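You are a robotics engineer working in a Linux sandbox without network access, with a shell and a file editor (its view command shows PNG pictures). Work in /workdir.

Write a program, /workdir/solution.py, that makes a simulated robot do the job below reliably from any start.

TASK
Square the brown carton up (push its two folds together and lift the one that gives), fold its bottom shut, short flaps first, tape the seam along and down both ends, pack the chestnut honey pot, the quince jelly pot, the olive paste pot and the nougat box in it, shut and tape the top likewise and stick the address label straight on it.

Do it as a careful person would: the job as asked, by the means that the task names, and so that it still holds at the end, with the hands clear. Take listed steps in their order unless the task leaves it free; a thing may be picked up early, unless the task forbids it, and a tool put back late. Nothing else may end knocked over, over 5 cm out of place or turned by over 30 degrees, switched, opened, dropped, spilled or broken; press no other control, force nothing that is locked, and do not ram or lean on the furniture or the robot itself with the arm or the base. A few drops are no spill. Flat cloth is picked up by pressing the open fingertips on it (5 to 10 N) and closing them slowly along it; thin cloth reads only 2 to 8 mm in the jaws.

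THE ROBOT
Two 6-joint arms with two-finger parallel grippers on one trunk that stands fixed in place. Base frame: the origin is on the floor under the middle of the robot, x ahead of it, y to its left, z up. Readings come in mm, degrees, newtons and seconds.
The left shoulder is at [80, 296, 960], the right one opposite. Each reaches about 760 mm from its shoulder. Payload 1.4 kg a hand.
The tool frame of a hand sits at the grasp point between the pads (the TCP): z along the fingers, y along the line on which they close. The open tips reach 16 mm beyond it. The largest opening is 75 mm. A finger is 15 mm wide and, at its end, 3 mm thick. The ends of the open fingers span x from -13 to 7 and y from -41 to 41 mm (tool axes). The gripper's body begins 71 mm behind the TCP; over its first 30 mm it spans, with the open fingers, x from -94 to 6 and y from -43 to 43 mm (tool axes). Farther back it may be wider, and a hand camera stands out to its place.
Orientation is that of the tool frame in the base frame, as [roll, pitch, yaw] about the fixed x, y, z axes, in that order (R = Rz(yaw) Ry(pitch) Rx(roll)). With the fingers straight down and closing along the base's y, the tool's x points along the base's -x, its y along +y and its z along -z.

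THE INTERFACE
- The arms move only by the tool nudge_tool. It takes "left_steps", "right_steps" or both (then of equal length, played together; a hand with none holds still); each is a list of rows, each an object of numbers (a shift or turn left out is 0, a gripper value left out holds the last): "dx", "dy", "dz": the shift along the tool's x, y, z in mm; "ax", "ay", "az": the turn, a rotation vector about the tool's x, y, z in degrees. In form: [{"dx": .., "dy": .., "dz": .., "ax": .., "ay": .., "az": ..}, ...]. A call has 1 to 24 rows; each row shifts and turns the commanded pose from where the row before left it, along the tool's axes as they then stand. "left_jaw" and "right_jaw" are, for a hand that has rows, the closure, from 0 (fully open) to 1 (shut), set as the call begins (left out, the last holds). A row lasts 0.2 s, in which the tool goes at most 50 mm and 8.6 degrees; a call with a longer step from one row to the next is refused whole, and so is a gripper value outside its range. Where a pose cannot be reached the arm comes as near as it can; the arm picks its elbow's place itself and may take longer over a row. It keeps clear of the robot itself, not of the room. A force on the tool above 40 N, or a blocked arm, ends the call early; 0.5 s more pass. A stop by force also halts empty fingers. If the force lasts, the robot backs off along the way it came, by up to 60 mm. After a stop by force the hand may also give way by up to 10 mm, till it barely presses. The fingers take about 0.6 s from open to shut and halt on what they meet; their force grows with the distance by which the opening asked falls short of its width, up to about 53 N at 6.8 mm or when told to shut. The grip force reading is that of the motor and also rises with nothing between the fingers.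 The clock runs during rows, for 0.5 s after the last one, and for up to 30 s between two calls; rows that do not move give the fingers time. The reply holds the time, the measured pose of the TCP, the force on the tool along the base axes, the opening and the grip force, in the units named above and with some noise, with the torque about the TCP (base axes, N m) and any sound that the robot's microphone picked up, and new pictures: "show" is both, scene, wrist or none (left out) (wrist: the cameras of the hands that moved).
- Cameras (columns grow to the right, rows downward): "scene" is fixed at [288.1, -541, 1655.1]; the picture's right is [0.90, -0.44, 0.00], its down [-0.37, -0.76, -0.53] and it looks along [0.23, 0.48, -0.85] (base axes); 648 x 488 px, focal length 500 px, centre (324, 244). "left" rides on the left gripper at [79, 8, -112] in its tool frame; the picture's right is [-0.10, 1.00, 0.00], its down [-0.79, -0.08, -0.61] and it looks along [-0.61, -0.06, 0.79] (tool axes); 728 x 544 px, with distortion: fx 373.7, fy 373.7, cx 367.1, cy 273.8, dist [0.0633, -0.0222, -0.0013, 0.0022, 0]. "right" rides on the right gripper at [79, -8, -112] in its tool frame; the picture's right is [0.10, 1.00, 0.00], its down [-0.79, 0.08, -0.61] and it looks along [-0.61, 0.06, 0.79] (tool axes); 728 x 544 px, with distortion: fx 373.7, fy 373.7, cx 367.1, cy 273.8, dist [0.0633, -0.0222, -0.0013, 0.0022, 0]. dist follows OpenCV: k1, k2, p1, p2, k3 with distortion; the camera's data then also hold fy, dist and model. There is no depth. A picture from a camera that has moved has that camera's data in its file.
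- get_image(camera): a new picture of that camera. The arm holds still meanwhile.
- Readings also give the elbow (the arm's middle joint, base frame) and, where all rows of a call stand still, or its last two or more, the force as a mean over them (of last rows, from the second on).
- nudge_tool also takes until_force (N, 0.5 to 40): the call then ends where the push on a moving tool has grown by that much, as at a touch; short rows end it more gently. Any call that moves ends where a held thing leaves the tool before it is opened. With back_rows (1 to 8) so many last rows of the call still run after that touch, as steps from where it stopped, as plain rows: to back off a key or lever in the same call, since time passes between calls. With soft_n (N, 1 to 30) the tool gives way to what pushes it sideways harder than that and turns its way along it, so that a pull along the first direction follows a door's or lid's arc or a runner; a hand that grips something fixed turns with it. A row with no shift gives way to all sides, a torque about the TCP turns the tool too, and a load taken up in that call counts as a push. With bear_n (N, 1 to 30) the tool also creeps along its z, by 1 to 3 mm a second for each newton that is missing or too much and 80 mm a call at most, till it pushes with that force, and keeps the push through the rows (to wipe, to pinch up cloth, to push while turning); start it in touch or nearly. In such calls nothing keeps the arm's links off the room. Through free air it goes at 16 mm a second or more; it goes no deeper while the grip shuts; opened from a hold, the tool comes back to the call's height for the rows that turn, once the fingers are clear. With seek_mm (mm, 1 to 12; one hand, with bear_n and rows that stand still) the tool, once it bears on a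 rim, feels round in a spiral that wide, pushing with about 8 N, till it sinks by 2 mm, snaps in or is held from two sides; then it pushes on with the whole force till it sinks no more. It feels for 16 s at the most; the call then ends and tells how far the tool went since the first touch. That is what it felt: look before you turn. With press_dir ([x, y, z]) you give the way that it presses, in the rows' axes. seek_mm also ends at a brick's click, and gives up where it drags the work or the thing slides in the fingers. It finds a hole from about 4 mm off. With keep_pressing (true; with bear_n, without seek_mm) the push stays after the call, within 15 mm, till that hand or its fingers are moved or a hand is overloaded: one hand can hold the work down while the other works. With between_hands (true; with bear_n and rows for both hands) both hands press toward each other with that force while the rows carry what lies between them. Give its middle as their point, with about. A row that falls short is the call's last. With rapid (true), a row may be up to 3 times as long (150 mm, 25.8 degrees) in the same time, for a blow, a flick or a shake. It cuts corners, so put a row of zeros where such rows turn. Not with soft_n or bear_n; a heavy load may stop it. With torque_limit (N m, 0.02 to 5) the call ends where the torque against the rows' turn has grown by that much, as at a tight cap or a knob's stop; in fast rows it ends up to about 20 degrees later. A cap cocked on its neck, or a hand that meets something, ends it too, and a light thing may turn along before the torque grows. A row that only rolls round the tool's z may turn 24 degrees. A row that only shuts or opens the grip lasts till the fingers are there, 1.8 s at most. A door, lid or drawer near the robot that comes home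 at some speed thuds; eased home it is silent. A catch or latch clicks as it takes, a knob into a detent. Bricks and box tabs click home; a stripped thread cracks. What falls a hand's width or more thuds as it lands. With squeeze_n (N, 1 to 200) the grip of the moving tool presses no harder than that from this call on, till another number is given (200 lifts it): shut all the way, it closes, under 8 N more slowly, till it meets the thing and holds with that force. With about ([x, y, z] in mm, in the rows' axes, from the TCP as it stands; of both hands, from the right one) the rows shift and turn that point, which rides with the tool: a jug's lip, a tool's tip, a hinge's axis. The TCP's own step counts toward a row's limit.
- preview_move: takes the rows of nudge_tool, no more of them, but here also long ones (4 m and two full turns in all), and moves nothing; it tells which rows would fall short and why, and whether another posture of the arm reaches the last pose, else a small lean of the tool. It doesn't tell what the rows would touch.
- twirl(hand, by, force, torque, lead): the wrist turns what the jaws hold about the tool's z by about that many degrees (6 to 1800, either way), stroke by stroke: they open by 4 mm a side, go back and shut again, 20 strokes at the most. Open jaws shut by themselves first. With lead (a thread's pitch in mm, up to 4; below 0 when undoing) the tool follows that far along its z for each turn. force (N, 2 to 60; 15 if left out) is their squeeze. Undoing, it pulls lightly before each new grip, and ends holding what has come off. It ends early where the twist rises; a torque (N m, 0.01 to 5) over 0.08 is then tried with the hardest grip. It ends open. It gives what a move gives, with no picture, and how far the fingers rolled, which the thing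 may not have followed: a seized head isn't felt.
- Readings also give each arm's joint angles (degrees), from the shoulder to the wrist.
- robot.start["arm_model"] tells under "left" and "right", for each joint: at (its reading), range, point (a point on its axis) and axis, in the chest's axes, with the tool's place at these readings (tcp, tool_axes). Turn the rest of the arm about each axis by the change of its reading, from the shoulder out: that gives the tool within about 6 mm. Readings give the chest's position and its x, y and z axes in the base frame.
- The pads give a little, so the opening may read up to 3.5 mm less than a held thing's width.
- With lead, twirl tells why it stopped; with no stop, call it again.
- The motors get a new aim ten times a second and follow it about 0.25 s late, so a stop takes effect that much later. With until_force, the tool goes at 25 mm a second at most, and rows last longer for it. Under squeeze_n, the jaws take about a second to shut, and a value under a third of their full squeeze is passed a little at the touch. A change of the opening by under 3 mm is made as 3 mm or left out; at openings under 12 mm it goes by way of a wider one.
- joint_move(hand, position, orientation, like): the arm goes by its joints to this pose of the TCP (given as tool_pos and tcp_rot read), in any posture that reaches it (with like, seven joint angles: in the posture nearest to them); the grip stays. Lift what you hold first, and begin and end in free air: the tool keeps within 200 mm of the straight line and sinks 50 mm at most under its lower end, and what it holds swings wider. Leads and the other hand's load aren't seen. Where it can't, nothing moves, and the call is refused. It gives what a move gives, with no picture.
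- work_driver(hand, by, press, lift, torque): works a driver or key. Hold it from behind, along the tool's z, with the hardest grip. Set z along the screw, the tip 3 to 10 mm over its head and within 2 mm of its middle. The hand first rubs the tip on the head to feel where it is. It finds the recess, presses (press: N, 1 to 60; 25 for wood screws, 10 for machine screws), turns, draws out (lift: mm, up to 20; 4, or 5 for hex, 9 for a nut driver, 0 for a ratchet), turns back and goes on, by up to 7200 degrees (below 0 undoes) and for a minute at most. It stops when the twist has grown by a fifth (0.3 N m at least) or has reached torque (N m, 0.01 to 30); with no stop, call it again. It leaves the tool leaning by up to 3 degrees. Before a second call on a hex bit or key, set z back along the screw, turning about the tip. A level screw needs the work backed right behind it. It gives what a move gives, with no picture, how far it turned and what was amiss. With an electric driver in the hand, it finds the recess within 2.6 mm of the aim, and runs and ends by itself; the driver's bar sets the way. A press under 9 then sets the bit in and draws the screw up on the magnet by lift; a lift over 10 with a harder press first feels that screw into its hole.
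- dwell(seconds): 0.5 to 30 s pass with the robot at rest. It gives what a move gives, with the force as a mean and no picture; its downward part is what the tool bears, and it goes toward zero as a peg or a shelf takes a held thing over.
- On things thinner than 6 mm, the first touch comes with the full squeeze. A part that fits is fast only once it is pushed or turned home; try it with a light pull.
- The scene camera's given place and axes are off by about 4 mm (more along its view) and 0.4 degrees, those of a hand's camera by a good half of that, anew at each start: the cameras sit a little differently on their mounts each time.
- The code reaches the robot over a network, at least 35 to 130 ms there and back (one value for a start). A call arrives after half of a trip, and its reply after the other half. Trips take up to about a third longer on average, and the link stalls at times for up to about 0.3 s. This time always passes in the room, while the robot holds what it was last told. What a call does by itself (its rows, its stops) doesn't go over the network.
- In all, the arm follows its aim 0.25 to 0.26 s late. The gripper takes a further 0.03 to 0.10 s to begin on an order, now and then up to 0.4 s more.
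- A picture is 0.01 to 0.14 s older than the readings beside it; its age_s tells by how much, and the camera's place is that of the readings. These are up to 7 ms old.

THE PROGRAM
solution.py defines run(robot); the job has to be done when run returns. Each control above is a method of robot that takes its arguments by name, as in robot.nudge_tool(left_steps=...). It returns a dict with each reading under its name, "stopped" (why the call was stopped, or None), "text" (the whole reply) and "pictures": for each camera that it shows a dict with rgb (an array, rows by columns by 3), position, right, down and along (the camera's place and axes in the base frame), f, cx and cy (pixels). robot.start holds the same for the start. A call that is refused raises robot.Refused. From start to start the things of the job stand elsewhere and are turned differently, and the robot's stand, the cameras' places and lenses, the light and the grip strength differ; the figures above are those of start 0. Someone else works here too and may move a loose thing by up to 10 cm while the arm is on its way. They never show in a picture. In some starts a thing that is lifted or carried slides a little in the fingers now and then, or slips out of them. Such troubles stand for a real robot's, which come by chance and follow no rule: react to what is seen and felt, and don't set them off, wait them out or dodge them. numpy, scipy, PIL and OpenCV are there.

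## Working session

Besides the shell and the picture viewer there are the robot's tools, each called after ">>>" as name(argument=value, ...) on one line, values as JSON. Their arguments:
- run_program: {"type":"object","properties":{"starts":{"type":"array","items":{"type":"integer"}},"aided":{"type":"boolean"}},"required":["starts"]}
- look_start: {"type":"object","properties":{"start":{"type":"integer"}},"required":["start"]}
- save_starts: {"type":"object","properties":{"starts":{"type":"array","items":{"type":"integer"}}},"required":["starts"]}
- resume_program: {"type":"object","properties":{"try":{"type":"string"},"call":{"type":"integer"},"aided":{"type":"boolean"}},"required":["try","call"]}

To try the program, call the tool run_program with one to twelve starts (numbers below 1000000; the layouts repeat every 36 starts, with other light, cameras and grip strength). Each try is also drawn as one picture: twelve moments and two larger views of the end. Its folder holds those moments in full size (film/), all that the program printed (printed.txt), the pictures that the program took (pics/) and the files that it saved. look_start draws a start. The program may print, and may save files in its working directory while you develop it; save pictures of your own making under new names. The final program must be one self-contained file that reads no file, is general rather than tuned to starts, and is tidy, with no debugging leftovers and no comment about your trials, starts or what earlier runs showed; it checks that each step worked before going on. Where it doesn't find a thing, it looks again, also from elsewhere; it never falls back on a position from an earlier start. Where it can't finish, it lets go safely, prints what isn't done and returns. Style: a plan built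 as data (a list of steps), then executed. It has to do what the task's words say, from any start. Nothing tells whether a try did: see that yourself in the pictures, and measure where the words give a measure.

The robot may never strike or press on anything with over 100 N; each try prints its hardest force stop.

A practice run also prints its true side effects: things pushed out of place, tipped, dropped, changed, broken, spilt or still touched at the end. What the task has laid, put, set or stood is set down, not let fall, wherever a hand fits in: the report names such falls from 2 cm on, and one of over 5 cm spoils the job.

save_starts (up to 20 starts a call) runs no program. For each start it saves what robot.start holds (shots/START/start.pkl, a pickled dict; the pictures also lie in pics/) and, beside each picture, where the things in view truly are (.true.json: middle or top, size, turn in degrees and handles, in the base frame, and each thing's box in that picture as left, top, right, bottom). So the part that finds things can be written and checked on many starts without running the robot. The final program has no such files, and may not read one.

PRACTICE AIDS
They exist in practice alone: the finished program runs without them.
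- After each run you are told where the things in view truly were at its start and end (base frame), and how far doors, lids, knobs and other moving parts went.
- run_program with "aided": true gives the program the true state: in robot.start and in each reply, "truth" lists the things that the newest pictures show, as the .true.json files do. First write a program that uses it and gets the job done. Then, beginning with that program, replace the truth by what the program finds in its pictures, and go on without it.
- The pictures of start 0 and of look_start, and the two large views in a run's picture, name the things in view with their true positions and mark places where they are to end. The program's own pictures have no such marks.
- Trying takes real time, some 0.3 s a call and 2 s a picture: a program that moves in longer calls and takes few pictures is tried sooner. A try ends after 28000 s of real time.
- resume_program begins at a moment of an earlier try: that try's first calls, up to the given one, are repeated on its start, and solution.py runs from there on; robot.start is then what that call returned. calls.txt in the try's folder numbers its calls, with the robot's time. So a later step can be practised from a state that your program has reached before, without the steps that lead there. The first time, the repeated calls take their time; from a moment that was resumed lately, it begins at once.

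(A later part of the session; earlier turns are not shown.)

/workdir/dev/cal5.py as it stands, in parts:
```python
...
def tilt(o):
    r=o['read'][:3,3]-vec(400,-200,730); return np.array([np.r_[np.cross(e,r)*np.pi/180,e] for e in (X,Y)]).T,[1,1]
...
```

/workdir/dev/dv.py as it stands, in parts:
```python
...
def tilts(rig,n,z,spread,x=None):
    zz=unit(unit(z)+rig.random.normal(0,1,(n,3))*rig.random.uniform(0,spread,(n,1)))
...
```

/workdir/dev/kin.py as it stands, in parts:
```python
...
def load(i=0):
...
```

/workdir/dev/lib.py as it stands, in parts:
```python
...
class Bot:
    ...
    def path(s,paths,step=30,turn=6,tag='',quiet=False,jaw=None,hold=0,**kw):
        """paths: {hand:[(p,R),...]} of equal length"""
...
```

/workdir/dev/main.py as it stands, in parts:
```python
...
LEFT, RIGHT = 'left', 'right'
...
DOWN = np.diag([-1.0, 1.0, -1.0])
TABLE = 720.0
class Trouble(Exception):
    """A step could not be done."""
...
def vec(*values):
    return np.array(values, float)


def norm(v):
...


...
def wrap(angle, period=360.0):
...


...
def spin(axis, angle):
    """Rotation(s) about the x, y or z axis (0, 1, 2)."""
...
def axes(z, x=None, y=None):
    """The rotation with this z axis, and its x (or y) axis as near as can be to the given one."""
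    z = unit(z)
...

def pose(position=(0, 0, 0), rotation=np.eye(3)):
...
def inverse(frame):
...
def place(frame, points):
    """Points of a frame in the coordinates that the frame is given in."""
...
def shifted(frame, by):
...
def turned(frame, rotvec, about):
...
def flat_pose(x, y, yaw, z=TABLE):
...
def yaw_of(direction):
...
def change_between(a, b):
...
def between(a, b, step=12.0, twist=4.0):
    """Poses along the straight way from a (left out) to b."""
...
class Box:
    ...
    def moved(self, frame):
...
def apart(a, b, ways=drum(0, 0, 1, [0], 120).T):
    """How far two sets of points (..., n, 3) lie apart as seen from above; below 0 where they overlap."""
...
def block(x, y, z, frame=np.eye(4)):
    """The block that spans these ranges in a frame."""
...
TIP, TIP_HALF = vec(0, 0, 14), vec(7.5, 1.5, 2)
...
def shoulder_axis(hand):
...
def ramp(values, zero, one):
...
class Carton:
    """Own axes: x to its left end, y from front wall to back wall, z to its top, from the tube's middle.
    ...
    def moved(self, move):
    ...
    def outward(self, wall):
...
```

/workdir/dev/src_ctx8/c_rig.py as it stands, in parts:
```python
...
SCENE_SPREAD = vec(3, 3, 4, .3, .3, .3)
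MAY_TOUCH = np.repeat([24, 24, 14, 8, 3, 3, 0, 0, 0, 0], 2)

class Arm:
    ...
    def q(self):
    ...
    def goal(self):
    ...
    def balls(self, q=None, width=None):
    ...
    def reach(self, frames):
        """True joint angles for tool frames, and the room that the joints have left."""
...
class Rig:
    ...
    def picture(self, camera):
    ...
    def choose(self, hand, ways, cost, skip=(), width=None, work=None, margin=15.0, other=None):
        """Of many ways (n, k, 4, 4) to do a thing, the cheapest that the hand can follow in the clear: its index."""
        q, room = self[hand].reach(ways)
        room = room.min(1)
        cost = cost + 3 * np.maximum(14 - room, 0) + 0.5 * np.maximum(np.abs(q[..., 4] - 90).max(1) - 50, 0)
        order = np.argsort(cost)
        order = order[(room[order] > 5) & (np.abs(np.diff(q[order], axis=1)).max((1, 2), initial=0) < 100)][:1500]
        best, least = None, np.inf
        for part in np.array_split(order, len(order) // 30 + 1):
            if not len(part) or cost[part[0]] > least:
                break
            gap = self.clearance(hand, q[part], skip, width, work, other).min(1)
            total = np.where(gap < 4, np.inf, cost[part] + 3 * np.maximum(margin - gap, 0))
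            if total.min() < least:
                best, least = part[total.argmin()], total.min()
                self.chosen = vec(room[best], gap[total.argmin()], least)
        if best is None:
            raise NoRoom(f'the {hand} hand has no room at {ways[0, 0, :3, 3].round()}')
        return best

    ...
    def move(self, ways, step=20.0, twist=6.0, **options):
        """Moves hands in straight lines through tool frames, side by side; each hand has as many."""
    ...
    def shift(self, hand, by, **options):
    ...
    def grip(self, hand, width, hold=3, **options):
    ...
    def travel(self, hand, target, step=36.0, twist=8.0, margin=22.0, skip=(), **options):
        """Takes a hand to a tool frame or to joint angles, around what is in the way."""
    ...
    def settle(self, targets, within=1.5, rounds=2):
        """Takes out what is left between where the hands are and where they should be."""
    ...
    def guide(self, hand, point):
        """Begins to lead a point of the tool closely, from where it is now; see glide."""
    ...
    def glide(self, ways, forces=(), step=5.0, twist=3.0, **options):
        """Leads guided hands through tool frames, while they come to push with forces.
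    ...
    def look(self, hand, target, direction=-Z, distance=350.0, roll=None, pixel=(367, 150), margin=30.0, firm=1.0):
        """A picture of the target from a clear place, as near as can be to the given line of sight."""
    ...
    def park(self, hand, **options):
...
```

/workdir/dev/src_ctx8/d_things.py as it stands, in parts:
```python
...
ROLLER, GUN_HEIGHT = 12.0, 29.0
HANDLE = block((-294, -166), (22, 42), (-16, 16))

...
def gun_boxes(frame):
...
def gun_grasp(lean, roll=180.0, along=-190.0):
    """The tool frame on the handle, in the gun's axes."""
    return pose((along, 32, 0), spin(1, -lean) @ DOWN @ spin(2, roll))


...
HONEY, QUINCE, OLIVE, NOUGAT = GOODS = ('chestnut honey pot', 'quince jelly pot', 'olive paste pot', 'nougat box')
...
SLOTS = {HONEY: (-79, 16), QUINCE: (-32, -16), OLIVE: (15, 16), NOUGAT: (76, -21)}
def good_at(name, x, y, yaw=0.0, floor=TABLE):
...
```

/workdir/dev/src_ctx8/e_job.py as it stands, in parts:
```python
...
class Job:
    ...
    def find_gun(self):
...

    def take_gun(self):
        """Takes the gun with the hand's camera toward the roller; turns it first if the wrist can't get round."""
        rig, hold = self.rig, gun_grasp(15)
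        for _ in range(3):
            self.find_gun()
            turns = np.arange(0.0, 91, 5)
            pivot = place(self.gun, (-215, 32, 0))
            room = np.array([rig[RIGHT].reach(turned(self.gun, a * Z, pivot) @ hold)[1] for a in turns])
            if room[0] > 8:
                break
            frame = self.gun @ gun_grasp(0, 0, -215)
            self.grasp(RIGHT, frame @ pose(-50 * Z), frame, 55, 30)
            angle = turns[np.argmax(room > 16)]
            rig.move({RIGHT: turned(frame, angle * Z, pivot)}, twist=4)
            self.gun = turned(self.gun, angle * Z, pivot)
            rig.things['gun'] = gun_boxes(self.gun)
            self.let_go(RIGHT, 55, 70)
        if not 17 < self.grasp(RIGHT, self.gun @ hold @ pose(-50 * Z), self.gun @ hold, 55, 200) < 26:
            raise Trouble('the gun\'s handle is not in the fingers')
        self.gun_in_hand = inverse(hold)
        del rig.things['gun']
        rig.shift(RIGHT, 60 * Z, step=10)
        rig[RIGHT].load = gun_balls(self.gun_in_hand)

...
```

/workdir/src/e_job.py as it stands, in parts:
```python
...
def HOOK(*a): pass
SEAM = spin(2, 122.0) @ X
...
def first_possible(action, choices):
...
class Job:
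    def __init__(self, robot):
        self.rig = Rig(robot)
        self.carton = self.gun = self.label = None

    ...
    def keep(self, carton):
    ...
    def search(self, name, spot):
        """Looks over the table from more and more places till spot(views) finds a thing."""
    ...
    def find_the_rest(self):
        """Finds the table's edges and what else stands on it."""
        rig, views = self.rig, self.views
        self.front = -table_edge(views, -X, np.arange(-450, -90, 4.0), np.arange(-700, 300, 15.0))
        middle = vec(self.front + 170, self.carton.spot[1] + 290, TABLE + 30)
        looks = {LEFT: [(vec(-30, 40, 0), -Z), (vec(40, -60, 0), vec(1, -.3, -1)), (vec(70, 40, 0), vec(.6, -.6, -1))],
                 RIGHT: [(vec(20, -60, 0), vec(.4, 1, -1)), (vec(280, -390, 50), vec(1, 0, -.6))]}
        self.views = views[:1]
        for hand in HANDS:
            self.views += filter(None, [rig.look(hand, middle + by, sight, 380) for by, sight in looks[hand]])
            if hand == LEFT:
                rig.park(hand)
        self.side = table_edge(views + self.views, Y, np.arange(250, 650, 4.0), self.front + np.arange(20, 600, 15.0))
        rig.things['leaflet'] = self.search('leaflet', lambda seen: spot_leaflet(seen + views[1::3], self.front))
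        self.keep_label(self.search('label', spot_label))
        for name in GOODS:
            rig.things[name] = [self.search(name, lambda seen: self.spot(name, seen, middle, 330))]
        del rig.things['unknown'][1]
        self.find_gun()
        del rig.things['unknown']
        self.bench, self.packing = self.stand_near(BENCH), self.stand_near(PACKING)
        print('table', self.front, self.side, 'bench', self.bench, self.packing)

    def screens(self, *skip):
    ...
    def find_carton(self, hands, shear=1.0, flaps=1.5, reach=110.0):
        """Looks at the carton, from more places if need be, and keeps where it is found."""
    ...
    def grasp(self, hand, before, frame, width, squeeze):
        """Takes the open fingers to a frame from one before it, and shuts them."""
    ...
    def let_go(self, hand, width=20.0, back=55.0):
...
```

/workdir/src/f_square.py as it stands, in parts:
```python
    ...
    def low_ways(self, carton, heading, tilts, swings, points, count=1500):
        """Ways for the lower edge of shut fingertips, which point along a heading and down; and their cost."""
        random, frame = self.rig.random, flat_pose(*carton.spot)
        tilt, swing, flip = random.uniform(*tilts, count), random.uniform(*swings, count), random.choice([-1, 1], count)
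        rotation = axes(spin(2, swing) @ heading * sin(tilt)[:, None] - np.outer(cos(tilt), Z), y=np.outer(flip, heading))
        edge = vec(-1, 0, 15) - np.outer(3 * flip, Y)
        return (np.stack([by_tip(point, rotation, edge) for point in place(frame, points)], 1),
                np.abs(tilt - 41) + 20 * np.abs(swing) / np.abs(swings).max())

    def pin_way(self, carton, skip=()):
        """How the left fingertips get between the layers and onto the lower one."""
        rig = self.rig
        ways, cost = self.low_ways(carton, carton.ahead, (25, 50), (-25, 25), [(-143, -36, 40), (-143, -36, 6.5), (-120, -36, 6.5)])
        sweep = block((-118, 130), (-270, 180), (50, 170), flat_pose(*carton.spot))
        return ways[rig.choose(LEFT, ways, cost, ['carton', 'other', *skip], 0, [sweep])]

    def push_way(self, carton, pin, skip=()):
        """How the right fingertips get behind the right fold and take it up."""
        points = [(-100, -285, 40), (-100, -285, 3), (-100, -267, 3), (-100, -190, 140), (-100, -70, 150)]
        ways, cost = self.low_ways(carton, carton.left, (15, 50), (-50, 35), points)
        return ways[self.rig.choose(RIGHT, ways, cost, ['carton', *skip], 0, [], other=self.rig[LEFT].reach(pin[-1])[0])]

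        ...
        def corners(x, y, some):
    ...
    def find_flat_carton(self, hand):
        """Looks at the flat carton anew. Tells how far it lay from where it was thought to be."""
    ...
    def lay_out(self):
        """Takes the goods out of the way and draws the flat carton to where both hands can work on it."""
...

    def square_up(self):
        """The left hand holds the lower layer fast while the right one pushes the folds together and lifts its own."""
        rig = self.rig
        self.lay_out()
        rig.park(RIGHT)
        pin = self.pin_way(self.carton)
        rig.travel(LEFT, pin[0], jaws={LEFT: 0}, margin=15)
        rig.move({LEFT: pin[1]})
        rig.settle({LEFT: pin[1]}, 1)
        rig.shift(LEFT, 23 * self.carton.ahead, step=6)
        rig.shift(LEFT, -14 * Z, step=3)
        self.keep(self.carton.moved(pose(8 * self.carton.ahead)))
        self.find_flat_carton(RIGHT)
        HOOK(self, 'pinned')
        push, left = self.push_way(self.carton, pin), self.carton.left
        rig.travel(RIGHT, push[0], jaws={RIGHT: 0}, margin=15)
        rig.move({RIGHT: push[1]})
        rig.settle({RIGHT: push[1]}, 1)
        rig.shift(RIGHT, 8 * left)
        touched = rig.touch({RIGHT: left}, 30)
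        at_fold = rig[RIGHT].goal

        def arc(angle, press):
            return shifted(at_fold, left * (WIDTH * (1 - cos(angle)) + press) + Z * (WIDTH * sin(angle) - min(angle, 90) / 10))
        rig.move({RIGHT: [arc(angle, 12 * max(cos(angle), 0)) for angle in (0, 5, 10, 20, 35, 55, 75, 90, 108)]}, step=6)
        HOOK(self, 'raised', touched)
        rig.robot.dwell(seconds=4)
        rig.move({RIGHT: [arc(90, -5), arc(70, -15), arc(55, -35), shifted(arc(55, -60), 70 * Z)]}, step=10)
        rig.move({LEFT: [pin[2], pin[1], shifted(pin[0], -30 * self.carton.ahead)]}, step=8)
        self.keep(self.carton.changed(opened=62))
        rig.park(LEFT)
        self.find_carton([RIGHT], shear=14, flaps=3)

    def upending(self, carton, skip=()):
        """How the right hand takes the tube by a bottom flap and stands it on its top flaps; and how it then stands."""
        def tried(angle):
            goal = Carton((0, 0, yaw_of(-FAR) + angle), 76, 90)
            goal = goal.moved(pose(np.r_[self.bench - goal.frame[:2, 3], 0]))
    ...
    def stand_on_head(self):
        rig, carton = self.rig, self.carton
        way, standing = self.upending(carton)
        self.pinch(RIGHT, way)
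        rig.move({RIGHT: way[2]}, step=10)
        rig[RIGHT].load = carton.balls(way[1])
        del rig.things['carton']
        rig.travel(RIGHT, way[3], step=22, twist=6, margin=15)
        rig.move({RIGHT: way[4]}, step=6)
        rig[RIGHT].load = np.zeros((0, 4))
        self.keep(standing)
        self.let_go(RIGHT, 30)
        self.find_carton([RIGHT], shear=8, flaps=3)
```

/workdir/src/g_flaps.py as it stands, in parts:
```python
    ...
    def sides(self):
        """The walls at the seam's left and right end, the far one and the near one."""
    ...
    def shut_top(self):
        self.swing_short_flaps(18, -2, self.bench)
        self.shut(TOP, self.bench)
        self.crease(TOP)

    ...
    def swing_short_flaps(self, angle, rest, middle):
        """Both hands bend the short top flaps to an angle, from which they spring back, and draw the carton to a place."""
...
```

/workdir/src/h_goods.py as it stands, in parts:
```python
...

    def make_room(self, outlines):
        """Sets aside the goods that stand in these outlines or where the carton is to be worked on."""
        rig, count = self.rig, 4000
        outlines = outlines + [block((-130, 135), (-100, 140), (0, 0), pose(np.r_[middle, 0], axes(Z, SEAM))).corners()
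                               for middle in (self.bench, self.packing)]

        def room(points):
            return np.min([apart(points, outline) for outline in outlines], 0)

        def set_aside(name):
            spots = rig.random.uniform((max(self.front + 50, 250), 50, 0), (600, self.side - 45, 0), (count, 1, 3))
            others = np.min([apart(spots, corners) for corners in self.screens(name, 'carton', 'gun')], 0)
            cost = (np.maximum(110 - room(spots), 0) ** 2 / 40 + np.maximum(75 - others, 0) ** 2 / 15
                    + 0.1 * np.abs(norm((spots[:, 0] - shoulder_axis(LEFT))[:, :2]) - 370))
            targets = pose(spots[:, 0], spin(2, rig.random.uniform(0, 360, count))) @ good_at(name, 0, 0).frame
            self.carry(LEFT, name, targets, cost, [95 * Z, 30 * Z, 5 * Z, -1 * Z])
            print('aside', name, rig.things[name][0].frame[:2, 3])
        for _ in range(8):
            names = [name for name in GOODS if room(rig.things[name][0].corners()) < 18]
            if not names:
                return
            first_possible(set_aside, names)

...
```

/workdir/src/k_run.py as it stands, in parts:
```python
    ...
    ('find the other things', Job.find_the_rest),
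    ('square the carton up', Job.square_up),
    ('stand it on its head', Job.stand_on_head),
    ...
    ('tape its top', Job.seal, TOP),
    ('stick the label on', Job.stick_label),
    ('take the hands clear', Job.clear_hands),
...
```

```bash
cd /workdir; cp -r src dev/src_ctx9; python - <<'E'
import re
def sub(f,a,b,n=1):
    s=open(f).read(); assert s.count(a)>=1,(f,a); open(f,'w').write(s.replace(a,b,n))
open('dev/ed.py','w').write('''def sub(f,a,b,n=1):
    f='/workdir/src/'+f if '/' not in f else f
    s=open(f).read(); assert s.count(a)>=1,(f,a); open(f,'w').write(s.replace(a,b,n))
def cut(f,a,b,new):
    """replace from the start of a up to the start of b (None: end)"""
    f='/workdir/src/'+f if '/' not in f else f
    s=open(f).read(); i=s.index(a); j=len(s) if b is None else s.index(b,i+1); open(f,'w').write(s[:i]+new+s[j:])
''')
import sys; sys.path.insert(0,'dev')
from ed import *
sub('c_rig.py','''        order = np.argsort(cost)
        order = order[(room[order] > 5) & (np.abs(np.diff(q[order], axis=1)).max((1, 2), initial=0) < 100)][:1500]
''','''        jumps = (np.abs(np.diff(q, axis=1)).max(-1) > 100) & (norm(np.diff(ways[..., :3, 3], axis=1)) < 80)
        order = np.argsort(cost)
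        order = order[((room > 5) & ~jumps.any(1))[order]][:1500]
''')
sub('f_square.py','np.abs(tilt - 41) + 20','np.abs(tilt - tilts[1]) + 20')
sub('f_square.py','random.uniform(*tilts, count)','random.uniform(*tilts[::2], count)')
sub('f_square.py','(25, 50), (-25, 25), [(-143, -36, 40), (-143, -36, 6.5), (-120, -36, 6.5)])','(25, 32, 42), (-25, 25), [(-146, -36, 40), (-146, -36, 2), (-123, -36, 4)])')
sub('f_square.py','(15, 50), (-50, 35), points','(15, 41, 50), (-50, 35), points')
cut('f_square.py','    def square_up(self):','        push, left = self.push_way','''    def pin_lower_layer(self):
        """The left fingertips go up against the upper layer's edge and down on the lower one, which stands out."""
        rig = self.rig
        for lower in (0, 2.5, 5):
            pin = shifted(self.pin_way(self.carton), -lower * Z)
            rig.travel(LEFT, pin[0], jaws={LEFT: 0}, margin=15)
            rig.move({LEFT: pin[1]})
            rig.settle({LEFT: pin[1]}, 1)
            rig.shift(LEFT, (pin[2] - pin[1])[:3, 3], step=6)
            print('tip', place(rig[LEFT].tool, TIP))
            rig.shift(LEFT, -14 * Z, step=3)
            print('tip', place(rig[LEFT].tool, TIP), pin[1, :3, 2] * 100)
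            self.keep(self.carton.moved(pose(8 * self.carton.ahead)))
            self.find_flat_carton(RIGHT)
            HOOK(self, 'pinned')
            print('pin at', place(inverse(flat_pose(*self.carton.spot)) @ rig[LEFT].tool, TIP))
            if place(rig[LEFT].tool, TIP)[2] < TABLE + 7:
                return pin
            rig.move({LEFT: pin[0]})
        raise Trouble('the fingertips do not get onto the lower layer')

    def square_up(self):
        """The left hand holds the lower layer fast while the right one pushes the folds together and lifts its own."""
        rig = self.rig
        rig.park(RIGHT)
        pin = self.pin_lower_layer()
''')
sub('f_square.py','''        self.find_carton([RIGHT], shear=14, flaps=3)
''','''        self.find_carton([RIGHT], shear=14, flaps=3)
        if self.carton.opened < 35:
            self.keep(Carton(self.carton.spot))
            self.lay_out()
            raise Trouble('the carton has stayed flat')
''')
sub('k_run.py',"    ('square the carton up'","    ('lay the carton where both hands reach it', Job.lay_out),\n    ('square the carton up'")

# goods
cut('h_goods.py','    def make_room',None,'''    def find_good(self, name, views=()):
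        """Looks for a good where it stood, then farther around and from more places. Tells how far it has gone."""
        rig, (was,) = self.rig, self.rig.things[name]
        views, middle = [rig.picture('scene'), *views], was.frame[:3, 3]
        found = self.spot(name, views, middle, 12) if len(views) > 1 else None
        if found is None:
            self.views = [view for sight in (-Z, vec(.8, -.2, -1)) if (view := rig.look(LEFT, middle, sight, 380))]
            self.views.append(rig.picture('scene'))
            found = self.search(name, lambda seen: self.spot(name, seen, middle, 50 * len(seen)))
        rig.things[name] = [found]
        return norm(found.corners()[:, None] - was.corners()).min(1).max()

    def work_area(self):
        return [block((-130, 135), (-100, 140), (0, 0), pose(np.r_[middle, 0], axes(Z, SEAM))).corners()
                for middle in (self.bench, self.packing)]

    def set_aside(self, name, outlines=()):
        """Stands a good where the left hand gets at it with ease, clear of these outlines and of the work."""
        rig, count = self.rig, 4000
        spots = rig.random.uniform((max(self.front + 50, 250), 50, 0), (600, self.side - 45, 0), (count, 1, 3))
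        room = np.min([apart(spots, outline) for outline in [*outlines, *self.work_area()]], 0)
        others = np.min([apart(spots, corners) for corners in self.screens(name, 'carton', 'gun')], 0)
        away, yaws = (spots[:, 0] - shoulder_axis(LEFT))[:, :2], rig.random.uniform(-180, 180, count)
        cost = (np.maximum(110 - room, 0) ** 2 / 40 + np.maximum(75 - others, 0) ** 2 / 15
                + 0.1 * np.abs(norm(away) - 370) + 0.2 * np.abs(wrap(yaws, 180)) * (name == NOUGAT))
        targets = pose(spots[:, 0], spin(2, yaw_of(away.T) + yaws)) @ good_at(name, 0, 0).frame
        self.carry(name, targets, cost, [95 * Z, 30 * Z, 5 * Z, -1 * Z])
        print('aside', name, rig.things[name][0].frame[:2, 3])

    def make_room(self, outlines=()):
        """Sets aside the goods that stand in these outlines or where the carton is to be worked on."""
        for _ in range(8):
            names = [name for name in self.loose for outline in [*outlines, *self.work_area()]
                     if apart(self.rig.things[name][0].corners(), outline) < 18]
            if not names:
                return
            first_possible(lambda name: self.set_aside(name, outlines), list(dict.fromkeys(names + self.loose)))

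    def reach_for(self, name, targets, cost, descent):
        """Brings the left hand over a good. Gives its way from there to the best of the targets, its grip and that target."""
        rig, count = self.rig, len(targets)
        for _ in range(4):
            (body,), tilt = rig.things[name], rig.random.uniform(-45, 45, count)
            grips = pose((body.half[2] - 14) * Z, DOWN @ spin(1, tilt))
            turns = rig.random.choice([0, 180], count) if name == NOUGAT else rig.random.uniform(0, 360, count)
            starts = body.frame @ pose(rotation=spin(2, turns)) @ grips
            lean = np.minimum(-28 - tilt, 0)
            ends = [shifted(targets @ grips, by) @ pose(rotation=spin(1, lean * ramp(by[2], 70, 190))) for by in descent]
            ways = np.stack([shifted(starts, 70 * Z), starts] + ends, 1)
            k = rig.choose(LEFT, ways, cost + 0.1 * np.abs(tilt), [name], 2 * body.half[1] + 6)
            way = ways[k]
            print(name, rig.chosen, tilt[k], way[1, :3, 2] * 100, way[-1, :3, 2] * 100)
            rig.travel(LEFT, way[0], jaws={LEFT: 75}, margin=15, hold=2)
            gone = self.find_good(name, [rig.picture(LEFT)])
            print('gone', gone)
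            if gone < 12:
                change = change_between(body.frame, rig.things[name][0].frame)
                twist = wrap(change[5], 180) * (name == NOUGAT) * Z
                way[:2] = shifted(turned(way[:2], twist, body.frame[:3, 3]), change[:3])
                return way, grips[k], targets[k]
        raise Trouble(f'the {name} does not stay where it is seen')

    def carry(self, name, targets, cost, descent):
        """Takes a good and stands it at one of the targets, coming down through the given offsets."""
        rig, (way, grip, target) = self.rig, self.reach_for(name, targets, cost, descent)
        (body,) = rig.things[name]
        width = 2 * body.half[1]
        if abs(self.grasp(LEFT, way[0], way[1], width + 20, 10 if name == NOUGAT else 25) - width + 2) > 4:
            raise Trouble(f'the {name} is not in the fingers')
        rig[LEFT].load = type(body)(inverse(grip), 2 * body.half).balls(16)
        rig.move({LEFT: way[0]}, step=12)
        HOOK(self, 'lifted')
        rig.travel(LEFT, way[2], step=28, twist=7, margin=18, skip=[name])
        rig.guide(LEFT, 0 * Z)
        for frame in way[2:]:
            off = rig.glide({LEFT: frame}, step=12)
        print('off', off[LEFT])
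        HOOK(self, 'down', off)
        rig[LEFT].load, rig.things[name] = NO_LOAD, [type(body)(target, 2 * body.half)]
        rig.grip(LEFT, width + 9, hold=4)
        rig.glide({LEFT: way[-3:1:-1]}, step=16)

    def pack(self, name):
        random, carton, count = self.rig.random, self.carton, 4000
        along = carton.outward(self.sides()[0])
        across, (u, v) = np.cross(along, Z), SLOTS[name]
        spot, slide = carton.frame[:3, 3] + u * along + v * across, along * 16 * (name != NOUGAT)
        yaws = yaw_of(-along) + random.uniform(-1, 1, count) * (6 if name == NOUGAT else 16)
        targets = good_at(name, *spot[:2], 0, TABLE + 6).frame @ pose(rotation=spin(2, yaws))
        descent = [(25 - u) * along - v * across + 195 * Z, slide + 100 * Z, slide + 50 * Z, slide + 6 * Z, 0 * Z]
        try:
            self.carry(name, targets, 0, descent)
        except NoRoom:
            first_possible(self.set_aside, self.loose)
            self.carry(name, targets, 0, descent)
        self.loose.remove(name)
''')
sub('e_job.py','self.carton = self.gun = self.label = None','self.carton = self.gun = self.gun_home = self.label = None\n        self.loose = list(GOODS)')
sub('c_rig.py','MAY_TOUCH = np','NO_LOAD = np.zeros((0, 4))\nMAY_TOUCH = np')
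import glob
for f in glob.glob('/workdir/src/[c-z]_*.py'):
    s=open(f).read(); s=s.replace('np.zeros((0, 4))','NO_LOAD').replace('NO_LOAD = NO_LOAD','NO_LOAD = np.zeros((0, 4))'); open(f,'w').write(s)
sub('g_flaps.py','''        self.swing_short_flaps(18, -2, self.bench)
''','''        for name in GOODS:
            self.rig.things.pop(name, None)
        first_possible(lambda angle: self.swing_short_flaps(angle, 0.55 * angle - 12, self.bench), (18, 10, 3))
''')
# gun
cut('i_tape.py','    def take_gun','        if not 17 <','''    def turn_gun(self, goal):
        """Takes the gun by its handle and slides it over the table till it lies at the goal."""
        rig, random, count = self.rig, self.rig.random, 2000
        lean, along = random.uniform(-35, 35, count), random.uniform(-270, -195, count)
        grips = gun_grasp(lean, random.choice([0, 180], count), along)
        ways = np.array([self.gun, self.gun, *between(self.gun, goal, 30, 12), goal]) @ grips[:, None]
        ways[:, [0, -1]] = ways[:, [0, -1]] @ pose(-55 * Z)
        way = ways[rig.choose(RIGHT, ways, 0.5 * np.abs(lean) + 0.3 * np.abs(along + 215), ['gun'], 55, [])]
        if not 17 < self.grasp(RIGHT, way[0], way[1], 55, 30) < 26:
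            raise Trouble('the gun\\'s handle is not in the fingers')
        rig.move({RIGHT: way[2:-1]}, twist=4)
        rig.settle({RIGHT: way[-2]})
        self.gun, rig.things['gun'] = goal, gun_boxes(goal)
        self.let_go(RIGHT, 55)

    def return_gun(self):
        """Lays the gun as it lay before it was used."""
        for _ in range(3):
            self.find_gun()
            off = change_between(self.gun @ GUN_MIDDLE, self.gun_home @ GUN_MIDDLE)
            if norm(off[:3]) < 20 and norm(off[3:]) < 10:
                return
            self.turn_gun(self.gun_home)
        raise Trouble('the gun is not back in its place')

    def take_gun(self):
        """Takes the gun with the hand's camera toward the roller; turns it first if the wrist can't get round."""
        rig, hold = self.rig, gun_grasp(15)
        for _ in range(3):
            self.find_gun()
            self.gun_home = self.gun if self.gun_home is None else self.gun_home
            goals = np.array([turned(self.gun, angle * Z, place(self.gun, (-215, 32, 0))) for angle in range(0, 91, 5)])
            room = rig[RIGHT].reach(goals @ hold)[1]
            if room[0] > 8:
                break
            self.turn_gun(goals[np.argmax(np.minimum(room, 16))])
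''')
sub('d_things.py','''    return pose((along, 32, 0), spin(1, -lean)''','''    return pose(np.multiply.outer(along, X) + 32 * Y, spin(1, -lean)''')
sub('d_things.py','HANDLE = block','GUN_MIDDLE = pose((-141, 50, 0))\nHANDLE = block')
sub('k_run.py',"    ('stick the label on'","    ('lay the gun back', Job.return_gun),\n    ('stick the label on'")
E
python dev/build.py; cd dev; export OMP_NUM_THREADS=1 OPENBLAS_NUM_THREADS=1; timeout 550 python sim.py 1 2 3 4 7 9 10 12 15 19 20 21 22 24 25 26 27 29 30
```

```text
1 ok [485c 3930r 75p 51s aside1 b[ 420 -120] p[380 -55]]
2 ok [509c 4118r 79p 44s aside3 b[ 420 -120] p[380 -60]]
3 ok [473c 3890r 73p 47s aside0 b[ 420 -120] p[380 -55]]
4 ok [510c 4139r 79p 42s aside3 b[ 420 -120] p[380 -55]]
7 ok [509c 4151r 79p 39s aside3 b[ 420 -120] p[405 -55]]
9 stick the label on: the left hand has no room at [530. -42. 798.] @stick_label/_c [481c 3919r 79p 42s aside3 b[ 420 -120] p[380 -55]]
10 tape its bottom: no clear way for the right hand @seal/tape [150c 1429r 37p 21s aside2 b[ 420 -120] p[380 -55]]
12 ok [501c 4045r 77p 39s aside3 b[ 420 -120] p[380 -55]]
15 stick the label on: the left hand has no room at [462.  82. 796.] @stick_label/_c [464c 3843r 77p 45s aside2 b[ 420 -120] p[380 -55]]
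19 stick the label on: the left hand has no room at [406.  -2. 798.] @stick_label/_c [464c 3794r 75p 48s aside3 b[ 395 -135] p[355 -75]]
20 ok [510c 4151r 79p 49s aside3 b[ 420 -120] p[405 -55]]
21 ok [496c 4062r 77p 46s aside2 b[ 420 -120] p[405 -55]]
22 ok [510c 4150r 79p 41s aside3 b[ 420 -120] p[405 -55]]
24 fold its top shut: the left hand has no room at [249. -77. 920.] @shut_top/shut/lean_long_flap/first_possible/bend/bend/pick/_c [362c 3054r 61p 52s aside2 b[ 385 -140] p[350 -85]]
25 ok [500c 4037r 77p 45s aside2 b[ 420 -120] p[380 -55]]
26 ok [473c 3910r 73p 42s aside0 b[ 420 -120] p[405 -55]]
27 ok [509c 4131r 79p 42s aside3 b[ 420 -120] p[380 -55]]
29 stick the label on: the left hand has no room at [530.  11. 798.] @stick_label/_c [465c 3845r 77p 42s aside2 b[ 420 -120] p[380 -55]]
30 pack the olive paste pot: the left hand has no room at [403. 432. 842.] @pack/carry/reach_for/_c [279c 2338r 47p 24s aside1 b[ 455 -120] p[455 -55]]
```

```bash
cd /workdir; for s in 9 15 19 29 24 30; do echo "== $s"; tail -3 /tmp/sim_$s.txt | cut -c1-330; done; tail -4 /tmp/sim_10.txt; cd dev; python - <<'E'
from dv import *
W=pickle.load(open('worlds.pkl','rb'))
for s in (9,15,19,29,24,30,10):
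    w=W[s]; print(s,'front',w['front'],'side',w['side'],'label',w['label'][:2,3],round(yaw_of(w['label'][:3,0])),'gun',w['gun'][:2,3],round(yaw_of(w['gun'][:3,0])),'leaf',w['leaflet'][0].corners()[:,0].min().round())
E
```

```text
== 9
 WHY left reach 1815 of 4000 per pt [2174 2328 2256 2325 3724 3745 3765 3756 3751 3749]
  clear per pt [   0    0    0  992 1200 1200 1200 1200 1200 1194]
  gaps [ -6.6  -4.2  -5.7   5.7 100.1  70.9  56.6  42.6  28.6  15.7] z [ 92.1 -38.2  -8.1] [-24.9 -82.3 -51.1] [(-7, 'work', 3, 'pt', 0, 'ball', 28), (-5, 'work', 11, 'pt', 2, 'ball', 26), (-4, 'work', 2, 'pt', 1, 'ball', 29)]
== 15
 WHY left reach 1168 of 4000 per pt [1198 1694 1395 1924 3639 3657 3675 3687 3695 3699]
  clear per pt [  52    7   30 1086 1168 1168 1168 1168 1168 1168]
  gaps [ 21.1   7.3  19.1  49.2 115.6  85.6  70.6  55.6  40.6  27.6] z [ 91.8 -30.9 -24.9] [ -5.8 -69.7 -71.5] [(7, 'work', 3, 'pt', 1, 'ball', 51), (8, 'work', 2, 'pt', 1, 'ball', 51), (8, 'work', 11, 'pt', 1, 'ball', 51)]
== 19
 WHY left reach 812 of 4000 per pt [ 929 1108 1020 1303 3838 3843 3835 3823 3817 3816]
  clear per pt [  0   0   0 755 812 812 812 812 812 812]
  gaps [ -6.5  -4.4  -7.4   8.2 113.3  83.3  68.3  53.3  38.3  25.3] z [96.8 23.1 -9.5] [ 28.2 -69.9 -65.7] [(-7, 'trunk', 0, 'pt', 0, 'ball', 7), (-7, 'work', 11, 'pt', 2, 'ball', 26), (-6, 'work', 3, 'pt', 0, 'ball', 30)]
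== 29
 WHY left reach 2020 of 4000 per pt [2302 2765 2525 2763 3724 3746 3744 3737 3731 3729]
  clear per pt [   6    0    0 1047 1200 1200 1200 1200 1200 1197]
  gaps [ -8.4  -6.1  -2.8   2.3 112.9  82.9  67.9  52.9  37.9  24.9] z [99.5  7.1 -6.8] [ 31.7 -70.2 -63.8] [(-8, 'work', 2, 'pt', 0, 'ball', 21), (-8, 'work', 3, 'pt', 0, 'ball', 27), (-2, 'work', 11, 'pt', 2, 'ball', 26)]
== 24
 WHY left reach 1603 of 4000 per pt [1866 1969 1938 1878 1766 1603 1845]
  clear per pt [ 703 1200 1200 1200 1200  396 1200]
  gaps [4.3 9.2 9.2 9.2 9.2 3.8 9.2] z [ 46.7 -74.7 -47.4] [ 25.9 -87.7 -40.5] [(4, 'trunk', 0, 'pt', 0, 'ball', 26), (4, 'work', 10, 'pt', 5, 'ball', 47), (9, 'work', 8, 'pt', 4, 'ball', 40)]
== 30
 WHY left reach 909 of 4000 per pt [2265 2371 4000 1696 1621 1712 1537]
  clear per pt [909 909 909 909 404   0   4]
  gaps [105.2  35.2  71.2  18.8   0.4  -4.   -4.2] z [ 21.6  46.9 -85.7] [ 34.  -38.8 -85.7] [(-4, 'carton', 11, 'pt', 6, 'ball', 30), (2, 'quince jelly pot', 0, 'pt', 6, 'ball', 34), (7, 'carton', 10, 'pt', 6, 'ball', 51)]
left [51.4 19.1  3.5] [456.6 -82.9 969.6] [ 24.4 -83.1 -49.9] [ 27.2 -49.9 -82.3]
right [26.6 16.5  0.3] [ 375.5 -145.7  972.8] [ 52.6  -5.9 -84.8] [ 63.4  41.8 -65.1]
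>> tape its bottom 132 13.5
left [42.1 24.6  0. ] [370.4 -40.7 961.2] [ 30.4 -48.6 -81.9] [ 30.4 -48.6 -81.9]
9 front 250 side 406.0 label [566.8 -29.6] 18 gun [ 632.6 -548.1] 17 leaf 685.0
15 front 250 side 446.0 label [500.4  83.1] 7 gun [ 588.8 -616.5] -11 leaf 690.0
19 front 200 side 362.0 label [435.8  19.6] 21 gun [ 563.4 -535.3] 21 leaf 583.0
29 front 250 side 454.0 label [567.9  14.1] 10 gun [ 576.9 -550.9] 2 leaf 668.0
24 front 200 side 398.0 label [427.5  48.8] -13 gun [ 557.7 -572. ] 22 leaf 601.0
30 front 350 side 550.0 label [666.5 181.3] -23 gun [ 765.5 -442.7] 16 leaf 796.0
10 front 200 side 550.0 label [425.2 166.1] 12 gun [ 585.4 -436.2] -11 leaf 610.0
```

>>> run_program(starts=[0,5,13,17], aided=true)

```text
start 0: the program ran to its end; ended at 272 s after 156 calls; force stops 0; side effects: none; picture: runs/078_start0/film.png
truly, at the start (base frame, mm): brown carton middle [441.0, -71.0, 722.0], turned -73.0 degrees; chestnut honey pot middle [611.0, 291.0, 753.0], turned 149.0 degrees; brown carton inside top [398.0, -84.0, 803.0], turned -73.0 degrees; quince jelly pot middle [414.0, 142.0, 753.0], turned -2.0 degrees; olive paste pot middle [475.0, 221.0, 753.0], turned -7.0 degrees; nougat box middle [464.0, 318.0, 755.0], turned 105.0 degrees; address label middle [606.0, 160.0, 795.0], turned -95.0 degrees; brown carton left bottom flap middle [348.0, -68.0, 728.0], turned to 0.0 degrees (shut 90.0, open 0.0); brown carton front bottom flap middle [353.0, -98.0, 722.0], turned to 0.0 degrees (shut 90.0, open 0.0); brown carton left wall middle [432.0, -42.0, 728.0], turned to 2.0 degrees (shut 90.0, open 0.0); brown carton back bottom flap middle [400.0, -251.0, 731.0], turned to 0.0 degrees (shut 90.0, open 0.0); brown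 carton left top flap middle [515.0, -17.0, 728.0], turned to 0.0 degrees (shut 90.0, open 0.0); brown carton front top flap middle [528.0, -45.0, 722.0], turned to 0.0 degrees (shut 90.0, open 0.0); brown carton back wall middle [487.0, -224.0, 731.0], turned to 178.0 degrees (shut 90.0, open 0.0); brown carton back top flap middle [575.0, -197.0, 731.0], turned to 0.0 degrees (shut 90.0, open 0.0); label feeder middle [632.0, 158.0, 757.0], turned -95.0 degrees
truly, at the end (base frame, mm): chestnut honey pot middle [611.0, 291.0, 753.0], turned 149.0 degrees; brown carton inside top [466.0, -65.0, 803.0], turned -116.0 degrees; quince jelly pot middle [373.0, 484.0, 753.0], turned 40.0 degrees; olive paste pot middle [475.0, 221.0, 753.0], turned -7.0 degrees; nougat box middle [464.0, 318.0, 755.0], turned 105.0 degrees; address label middle [606.0, 160.0, 795.0], turned -95.0 degrees; brown carton left bottom flap middle [440.0, -20.0, 728.0], turned to 0.2 degrees (shut 90.0, open 0.0); brown carton front bottom flap middle [424.0, -45.0, 722.0], turned to 0.0 degrees (shut 90.0, open 0.0); brown carton left wall middle [519.0, -57.0, 728.0], turned to 2.0 degrees (shut 90.0, open 0.0); brown carton left top flap middle [598.0, -95.0, 728.0], turned to 0.0 degrees (shut 90.0, open 0.0); brown carton front top flap middle [588.0, -124.0, 722.0], turned to 0.1 degrees (shut 90.0, open 0.0); brown carton back bottom flap middle [355.0, -190.0, 731.0], turned to -0.0 degrees (shut 90.0, open 0.0); brown carton back wall middle [437.0, -229.0, 731.0], turned to 178.0 degrees (shut 90.0, open 0.0); brown carton right bottom flap middle [345.0, -218.0, 725.0], turned to 0.3 degrees (shut 90.0, open 0.0); brown carton back top flap middle [519.0, -268.0, 731.0], turned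 to 0.0 degrees (shut 90.0, open 0.0); label feeder middle [632.0, 158.0, 757.0], turned -95.0 degrees
truly, parts that move: brown carton left bottom flap turns from 90 (shut) to 0 (open) degrees: 0 at the start, 0 to 0.2 on the way, 0.2 at the end; brown carton front bottom flap turns from 90 (shut) to 0 (open) degrees: 0 at the start, 0 to 0 on the way, 0 at the end; brown carton left wall turns from 90 (shut) to 0 (open) degrees: 2 at the start, 2 to 2 on the way, 2 at the end; brown carton back bottom flap turns from 90 (shut) to 0 (open) degrees: 0 at the start, 0 to 0 on the way, -0 at the end; brown carton left top flap turns from 90 (shut) to 0 (open) degrees: 0 at the start, 0 to 0 on the way, 0 at the end; brown carton front top flap turns from 90 (shut) to 0 (open) degrees: 0 at the start, 0 to 0.1 on the way, 0.1 at the end; brown carton back wall turns from 90 (shut) to 0 (open) degrees: 178 at the start, 178 to 178 on the way, 178 at the end; brown carton back top flap turns from 90 (shut) to 0 (open) degrees: 0 at the start, 0 to 0 on the way, 0 at the end
3 square the carton up: Trouble('the carton has stayed flat') @square_up 231s cpu21

start 5: the program ran to its end; ended at 242 s after 142 calls; force stops 0; side effects: none; picture: runs/078_start5/film.png
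truly, at the start (base frame, mm): brown carton middle [368.0, -72.0, 722.0], turned -85.0 degrees; chestnut honey pot middle [424.0, 147.0, 753.0], turned -100.0 degrees; brown carton inside top [324.0, -76.0, 803.0], turned -85.0 degrees; quince jelly pot middle [435.0, 317.0, 753.0], turned -91.0 degrees; olive paste pot middle [496.0, 233.0, 753.0], turned 62.0 degrees; nougat box middle [328.0, 273.0, 755.0], turned -130.0 degrees; address label middle [591.0, 113.0, 795.0], turned -116.0 degrees; brown carton left bottom flap middle [279.0, -49.0, 728.0], turned to 0.0 degrees (shut 90.0, open 0.0); brown carton front bottom flap middle [277.0, -79.0, 722.0], turned to 0.0 degrees (shut 90.0, open 0.0); brown carton left wall middle [366.0, -42.0, 728.0], turned to 2.0 degrees (shut 90.0, open 0.0); brown carton left top flap middle [453.0, -35.0, 728.0], turned to 0.0 degrees (shut 90.0, open 0.0); brown carton back bottom flap middle [290.0, -239.0, 731.0], turned to 0.0 degrees (shut 90.0, open 0.0); brown carton front top flap middle [459.0, -65.0, 722.0], turned to 0.0 degrees (shut 90.0, open 0.0); brown carton back wall middle [381.0, -232.0, 731.0], turned to 178.0 degrees (shut 90.0, open 0.0); brown carton right bottom flap middle [296.0, -269.0, 725.0], turned to -0.0 degrees (shut 90.0, open 0.0); brown carton right wall middle [383.0, -262.0, 725.0], turned to 2.0 degrees (shut 90.0, open 0.0)
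truly, at the end (base frame, mm): brown carton middle [514.0, -83.0, 722.0], turned -114.0 degrees; chestnut honey pot middle [404.0, 432.0, 753.0], turned -40.0 degrees; brown carton inside top [473.0, -65.0, 803.0], turned -114.0 degrees; quince jelly pot middle [435.0, 317.0, 753.0], turned -91.0 degrees; olive paste pot middle [496.0, 233.0, 753.0], turned 62.0 degrees; nougat box middle [328.0, 273.0, 755.0], turned -130.0 degrees; address label middle [591.0, 113.0, 795.0], turned -116.0 degrees; brown carton left bottom flap middle [445.0, -20.0, 728.0], turned to 0.0 degrees (shut 90.0, open 0.0); brown carton left wall middle [526.0, -55.0, 728.0], turned to 2.0 degrees (shut 90.0, open 0.0); brown carton front bottom flap middle [430.0, -46.0, 722.0], turned to 0.0 degrees (shut 90.0, open 0.0); brown carton left top flap middle [606.0, -90.0, 728.0], turned to 0.0 degrees (shut 90.0, open 0.0); brown carton front top flap middle [597.0, -119.0, 722.0], turned to 0.2 degrees (shut 90.0, open 0.0); label feeder middle [614.0, 102.0, 757.0], turned -116.0 degrees; brown carton back bottom flap middle [366.0, -193.0, 731.0], turned to -0.0 degrees (shut 90.0, open 0.0); brown carton back wall middle [450.0, -229.0, 731.0], turned to 178.0 degrees (shut 90.0, open 0.0); brown carton right bottom flap middle [358.0, -222.0, 725.0], turned to 0.4 degrees (shut 90.0, open 0.0)
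truly, parts that move: brown carton left bottom flap turns from 90 (shut) to 0 (open) degrees: 0 at the start, -0.2 to 0 on the way, 0 at the end; brown carton front bottom flap turns from 90 (shut) to 0 (open) degrees: 0 at the start, 0 to 0.1 on the way, 0 at the end; brown carton left wall turns from 90 (shut) to 0 (open) degrees: 2 at the start, 2 to 2 on the way, 2 at the end; brown carton left top flap turns from 90 (shut) to 0 (open) degrees: 0 at the start, 0 to 0 on the way, 0 at the end; brown carton back bottom flap turns from 90 (shut) to 0 (open) degrees: 0 at the start, 0 to 0 on the way, -0 at the end; brown carton front top flap turns from 90 (shut) to 0 (open) degrees: 0 at the start, 0 to 0.2 on the way, 0.2 at the end; brown carton back wall turns from 90 (shut) to 0 (open) degrees: 178 at the start, 178 to 178 on the way, 178 at the end; brown carton right bottom flap turns from 90 (shut) to 0 (open) degrees: -0 at the start, -0.1 to 0.4 on the way, 0.4 at the end
3 square the carton up: Trouble('the carton has stayed flat') @square_up 204s cpu18

start 13: the program ran to its end; ended at 142 s after 87 calls; force stops 0; side effects: none; picture: runs/078_start13/film.png
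truly, at the start (base frame, mm): brown carton middle [400.0, -224.0, 722.0], turned -101.0 degrees; chestnut honey pot middle [366.0, -6.0, 753.0], turned -16.0 degrees; brown carton inside top [356.0, -215.0, 803.0], turned -101.0 degrees; quince jelly pot middle [385.0, 82.0, 753.0], turned 166.0 degrees; olive paste pot middle [391.0, 177.0, 753.0], turned -12.0 degrees; nougat box middle [553.0, 198.0, 755.0], turned -94.0 degrees; address label middle [573.0, 63.0, 795.0], turned -117.0 degrees; brown carton left bottom flap middle [320.0, -177.0, 728.0], turned to 0.0 degrees (shut 90.0, open 0.0); brown carton front bottom flap middle [310.0, -206.0, 722.0], turned to 0.0 degrees (shut 90.0, open 0.0); brown carton left wall middle [405.0, -194.0, 728.0], turned to 2.0 degrees (shut 90.0, open 0.0); label feeder middle [596.0, 51.0, 757.0], turned -117.0 degrees; brown carton back bottom flap middle [279.0, -363.0, 731.0], turned to 0.0 degrees (shut 90.0, open 0.0); brown carton left top flap middle [491.0, -211.0, 728.0], turned to 0.0 degrees (shut 90.0, open 0.0); brown carton front top flap middle [489.0, -241.0, 722.0], turned to 0.0 degrees (shut 90.0, open 0.0); brown carton right bottom flap middle [277.0, -393.0, 725.0], turned to -0.0 degrees (shut 90.0, open 0.0); brown carton back wall middle [369.0, -381.0, 731.0], turned to 178.0 degrees (shut 90.0, open 0.0)
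truly, at the end (base frame, mm): chestnut honey pot middle [422.0, 340.0, 753.0], turned 66.0 degrees; brown carton inside top [356.0, -215.0, 803.0], turned -101.0 degrees; quince jelly pot middle [307.0, 95.0, 753.0], turned 164.0 degrees; olive paste pot middle [391.0, 177.0, 753.0], turned -12.0 degrees; nougat box middle [553.0, 198.0, 755.0], turned -94.0 degrees; address label middle [573.0, 63.0, 795.0], turned -117.0 degrees; red tape gun middle [454.0, -594.0, 749.0], turned 20.0 degrees; label feeder middle [596.0, 51.0, 757.0], turned -117.0 degrees; brown carton right top flap middle [449.0, -427.0, 725.0], turned to -0.0 degrees (shut 90.0, open 0.0); brown carton left bottom flap middle [320.0, -177.0, 728.0], turned to 0.0 degrees (shut 90.0, open 0.0); brown carton right wall middle [363.0, -410.0, 725.0], turned to 2.0 degrees (shut 90.0, open 0.0); brown carton back top flap middle [458.0, -398.0, 731.0], turned to 0.0 degrees (shut 90.0, open 0.0); brown carton left wall middle [405.0, -194.0, 728.0], turned to 2.0 degrees (shut 90.0, open 0.0); brown carton back wall middle [369.0, -381.0, 731.0], turned to 178.0 degrees (shut 90.0, open 0.0); brown carton front bottom flap middle [310.0, -206.0, 722.0], turned to 0.0 degrees (shut 90.0, open 0.0); brown carton right bottom flap middle [277.0, -393.0, 725.0], turned to -0.0 degrees (shut 90.0, open 0.0)
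truly, parts that move: brown carton left bottom flap turns from 90 (shut) to 0 (open) degrees: 0 at the start, 0 to 0 on the way, 0 at the end; brown carton front bottom flap turns from 90 (shut) to 0 (open) degrees: 0 at the start, 0 to 0 on the way, 0 at the end; brown carton left wall turns from 90 (shut) to 0 (open) degrees: 2 at the start, 2 to 2 on the way, 2 at the end; brown carton back bottom flap turns from 90 (shut) to 0 (open) degrees: 0 at the start, 0 to 0 on the way, 0 at the end; brown carton left top flap turns from 90 (shut) to 0 (open) degrees: 0 at the start, 0 to 0 on the way, 0 at the end; brown carton front top flap turns from 90 (shut) to 0 (open) degrees: 0 at the start, 0 to 0 on the way, 0 at the end; brown carton right bottom flap turns from 90 (shut) to 0 (open) degrees: -0 at the start, -0 to -0 on the way, -0 at the end; brown carton back wall turns from 90 (shut) to 0 (open) degrees: 178 at the start, 178 to 178 on the way, 178 at the end
2 lay the carton where both hands reach it: Trouble('the quince jelly pot is not in the fingers') @lay_out/make_room/first_possible/<lambda>/set_aside/carry 119s cpu13

start 17: the program ran to its end; ended at 391 s after 239 calls; force stops 0; side effects: none; picture: runs/078_start17/film.png
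truly, at the start (base frame, mm): brown carton middle [471.0, -125.0, 722.0], turned -85.0 degrees; chestnut honey pot middle [264.0, 69.0, 753.0], turned 90.0 degrees; brown carton inside top [427.0, -129.0, 803.0], turned -85.0 degrees; quince jelly pot middle [351.0, 48.0, 753.0], turned 109.0 degrees; olive paste pot middle [434.0, 50.0, 753.0], turned 91.0 degrees; nougat box middle [321.0, 197.0, 755.0], turned -134.0 degrees; address label middle [557.0, 117.0, 795.0], turned -120.0 degrees; brown carton left bottom flap middle [382.0, -103.0, 728.0], turned to 0.0 degrees (shut 90.0, open 0.0); brown carton front bottom flap middle [380.0, -134.0, 722.0], turned to 0.0 degrees (shut 90.0, open 0.0); brown carton left wall middle [469.0, -95.0, 728.0], turned to 2.0 degrees (shut 90.0, open 0.0); brown carton back bottom flap middle [395.0, -293.0, 731.0], turned to 0.0 degrees (shut 90.0, open 0.0); label feeder middle [579.0, 104.0, 757.0], turned -120.0 degrees; brown carton back wall middle [486.0, -284.0, 731.0], turned to 178.0 degrees (shut 90.0, open 0.0); brown carton left top flap middle [556.0, -87.0, 728.0], turned to 0.0 degrees (shut 90.0, open 0.0); brown carton front top flap middle [562.0, -117.0, 722.0], turned to 0.0 degrees (shut 90.0, open 0.0); brown carton back top flap middle [577.0, -276.0, 731.0], turned to 0.0 degrees (shut 90.0, open 0.0)
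truly, at the end (base frame, mm): brown carton middle [526.0, 4.0, 851.0], turned 170.0 degrees; chestnut honey pot middle [432.0, 373.0, 753.0], turned 172.0 degrees; brown carton inside top [511.0, -77.0, 896.0], turned 170.0 degrees; quince jelly pot middle [433.0, 249.0, 753.0], turned -69.0 degrees; olive paste pot middle [527.0, 272.0, 753.0], turned 164.0 degrees; nougat box middle [321.0, 197.0, 755.0], turned -134.0 degrees; address label middle [557.0, 117.0, 795.0], turned -120.0 degrees; brown carton back bottom flap middle [403.0, -119.0, 941.0], turned to -18.4 degrees (shut 90.0, open 0.0); brown carton right bottom flap middle [366.0, -42.0, 936.0], turned to 21.8 degrees (shut 90.0, open 0.0); brown carton back wall middle [406.0, -106.0, 851.0], turned to 128.2 degrees (shut 90.0, open 0.0); brown carton right wall middle [356.0, -31.0, 851.0], turned to 51.8 degrees (shut 90.0, open 0.0); brown carton front bottom flap middle [526.0, 4.0, 943.0], turned to 0.1 degrees (shut 90.0, open 0.0); brown carton left bottom flap middle [575.0, -72.0, 939.0], turned to -0.0 degrees (shut 90.0, open 0.0); brown carton back top flap middle [405.0, -109.0, 760.0], turned to -4.1 degrees (shut 90.0, open 0.0); brown carton right top flap middle [356.0, -30.0, 764.0], turned to 0.0 degrees (shut 90.0, open 0.0)
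truly, parts that move: brown carton left bottom flap turns from 90 (shut) to 0 (open) degrees: 0 at the start, -5 to 0.9 on the way, -0 at the end; brown carton front bottom flap turns from 90 (shut) to 0 (open) degrees: 0 at the start, -0.5 to 1.4 on the way, 0.1 at the end; brown carton left wall turns from 90 (shut) to 0 (open) degrees: 2 at the start, 2 to 105.8 on the way, 51.8 at the end; brown carton back bottom flap turns from 90 (shut) to 0 (open) degrees: 0 at the start, -38.6 to 0.9 on the way, -18.4 at the end; brown carton back wall turns from 90 (shut) to 0 (open) degrees: 178 at the start, 74.2 to 178 on the way, 128.2 at the end; brown carton left top flap turns from 90 (shut) to 0 (open) degrees: 0 at the start, 0 to 4.4 on the way, 0.2 at the end; brown carton front top flap turns from 90 (shut) to 0 (open) degrees: 0 at the start, 0 to 1.8 on the way, 1.2 at the end; brown carton back top flap turns from 90 (shut) to 0 (open) degrees: 0 at the start, -7.2 to 0.1 on the way, -4.1 at the end
5 fold its bottom shut: Trouble('the carton is not to be seen as it should be') @shut_bottom/shut/fc/find_carton 364s cpu25
```

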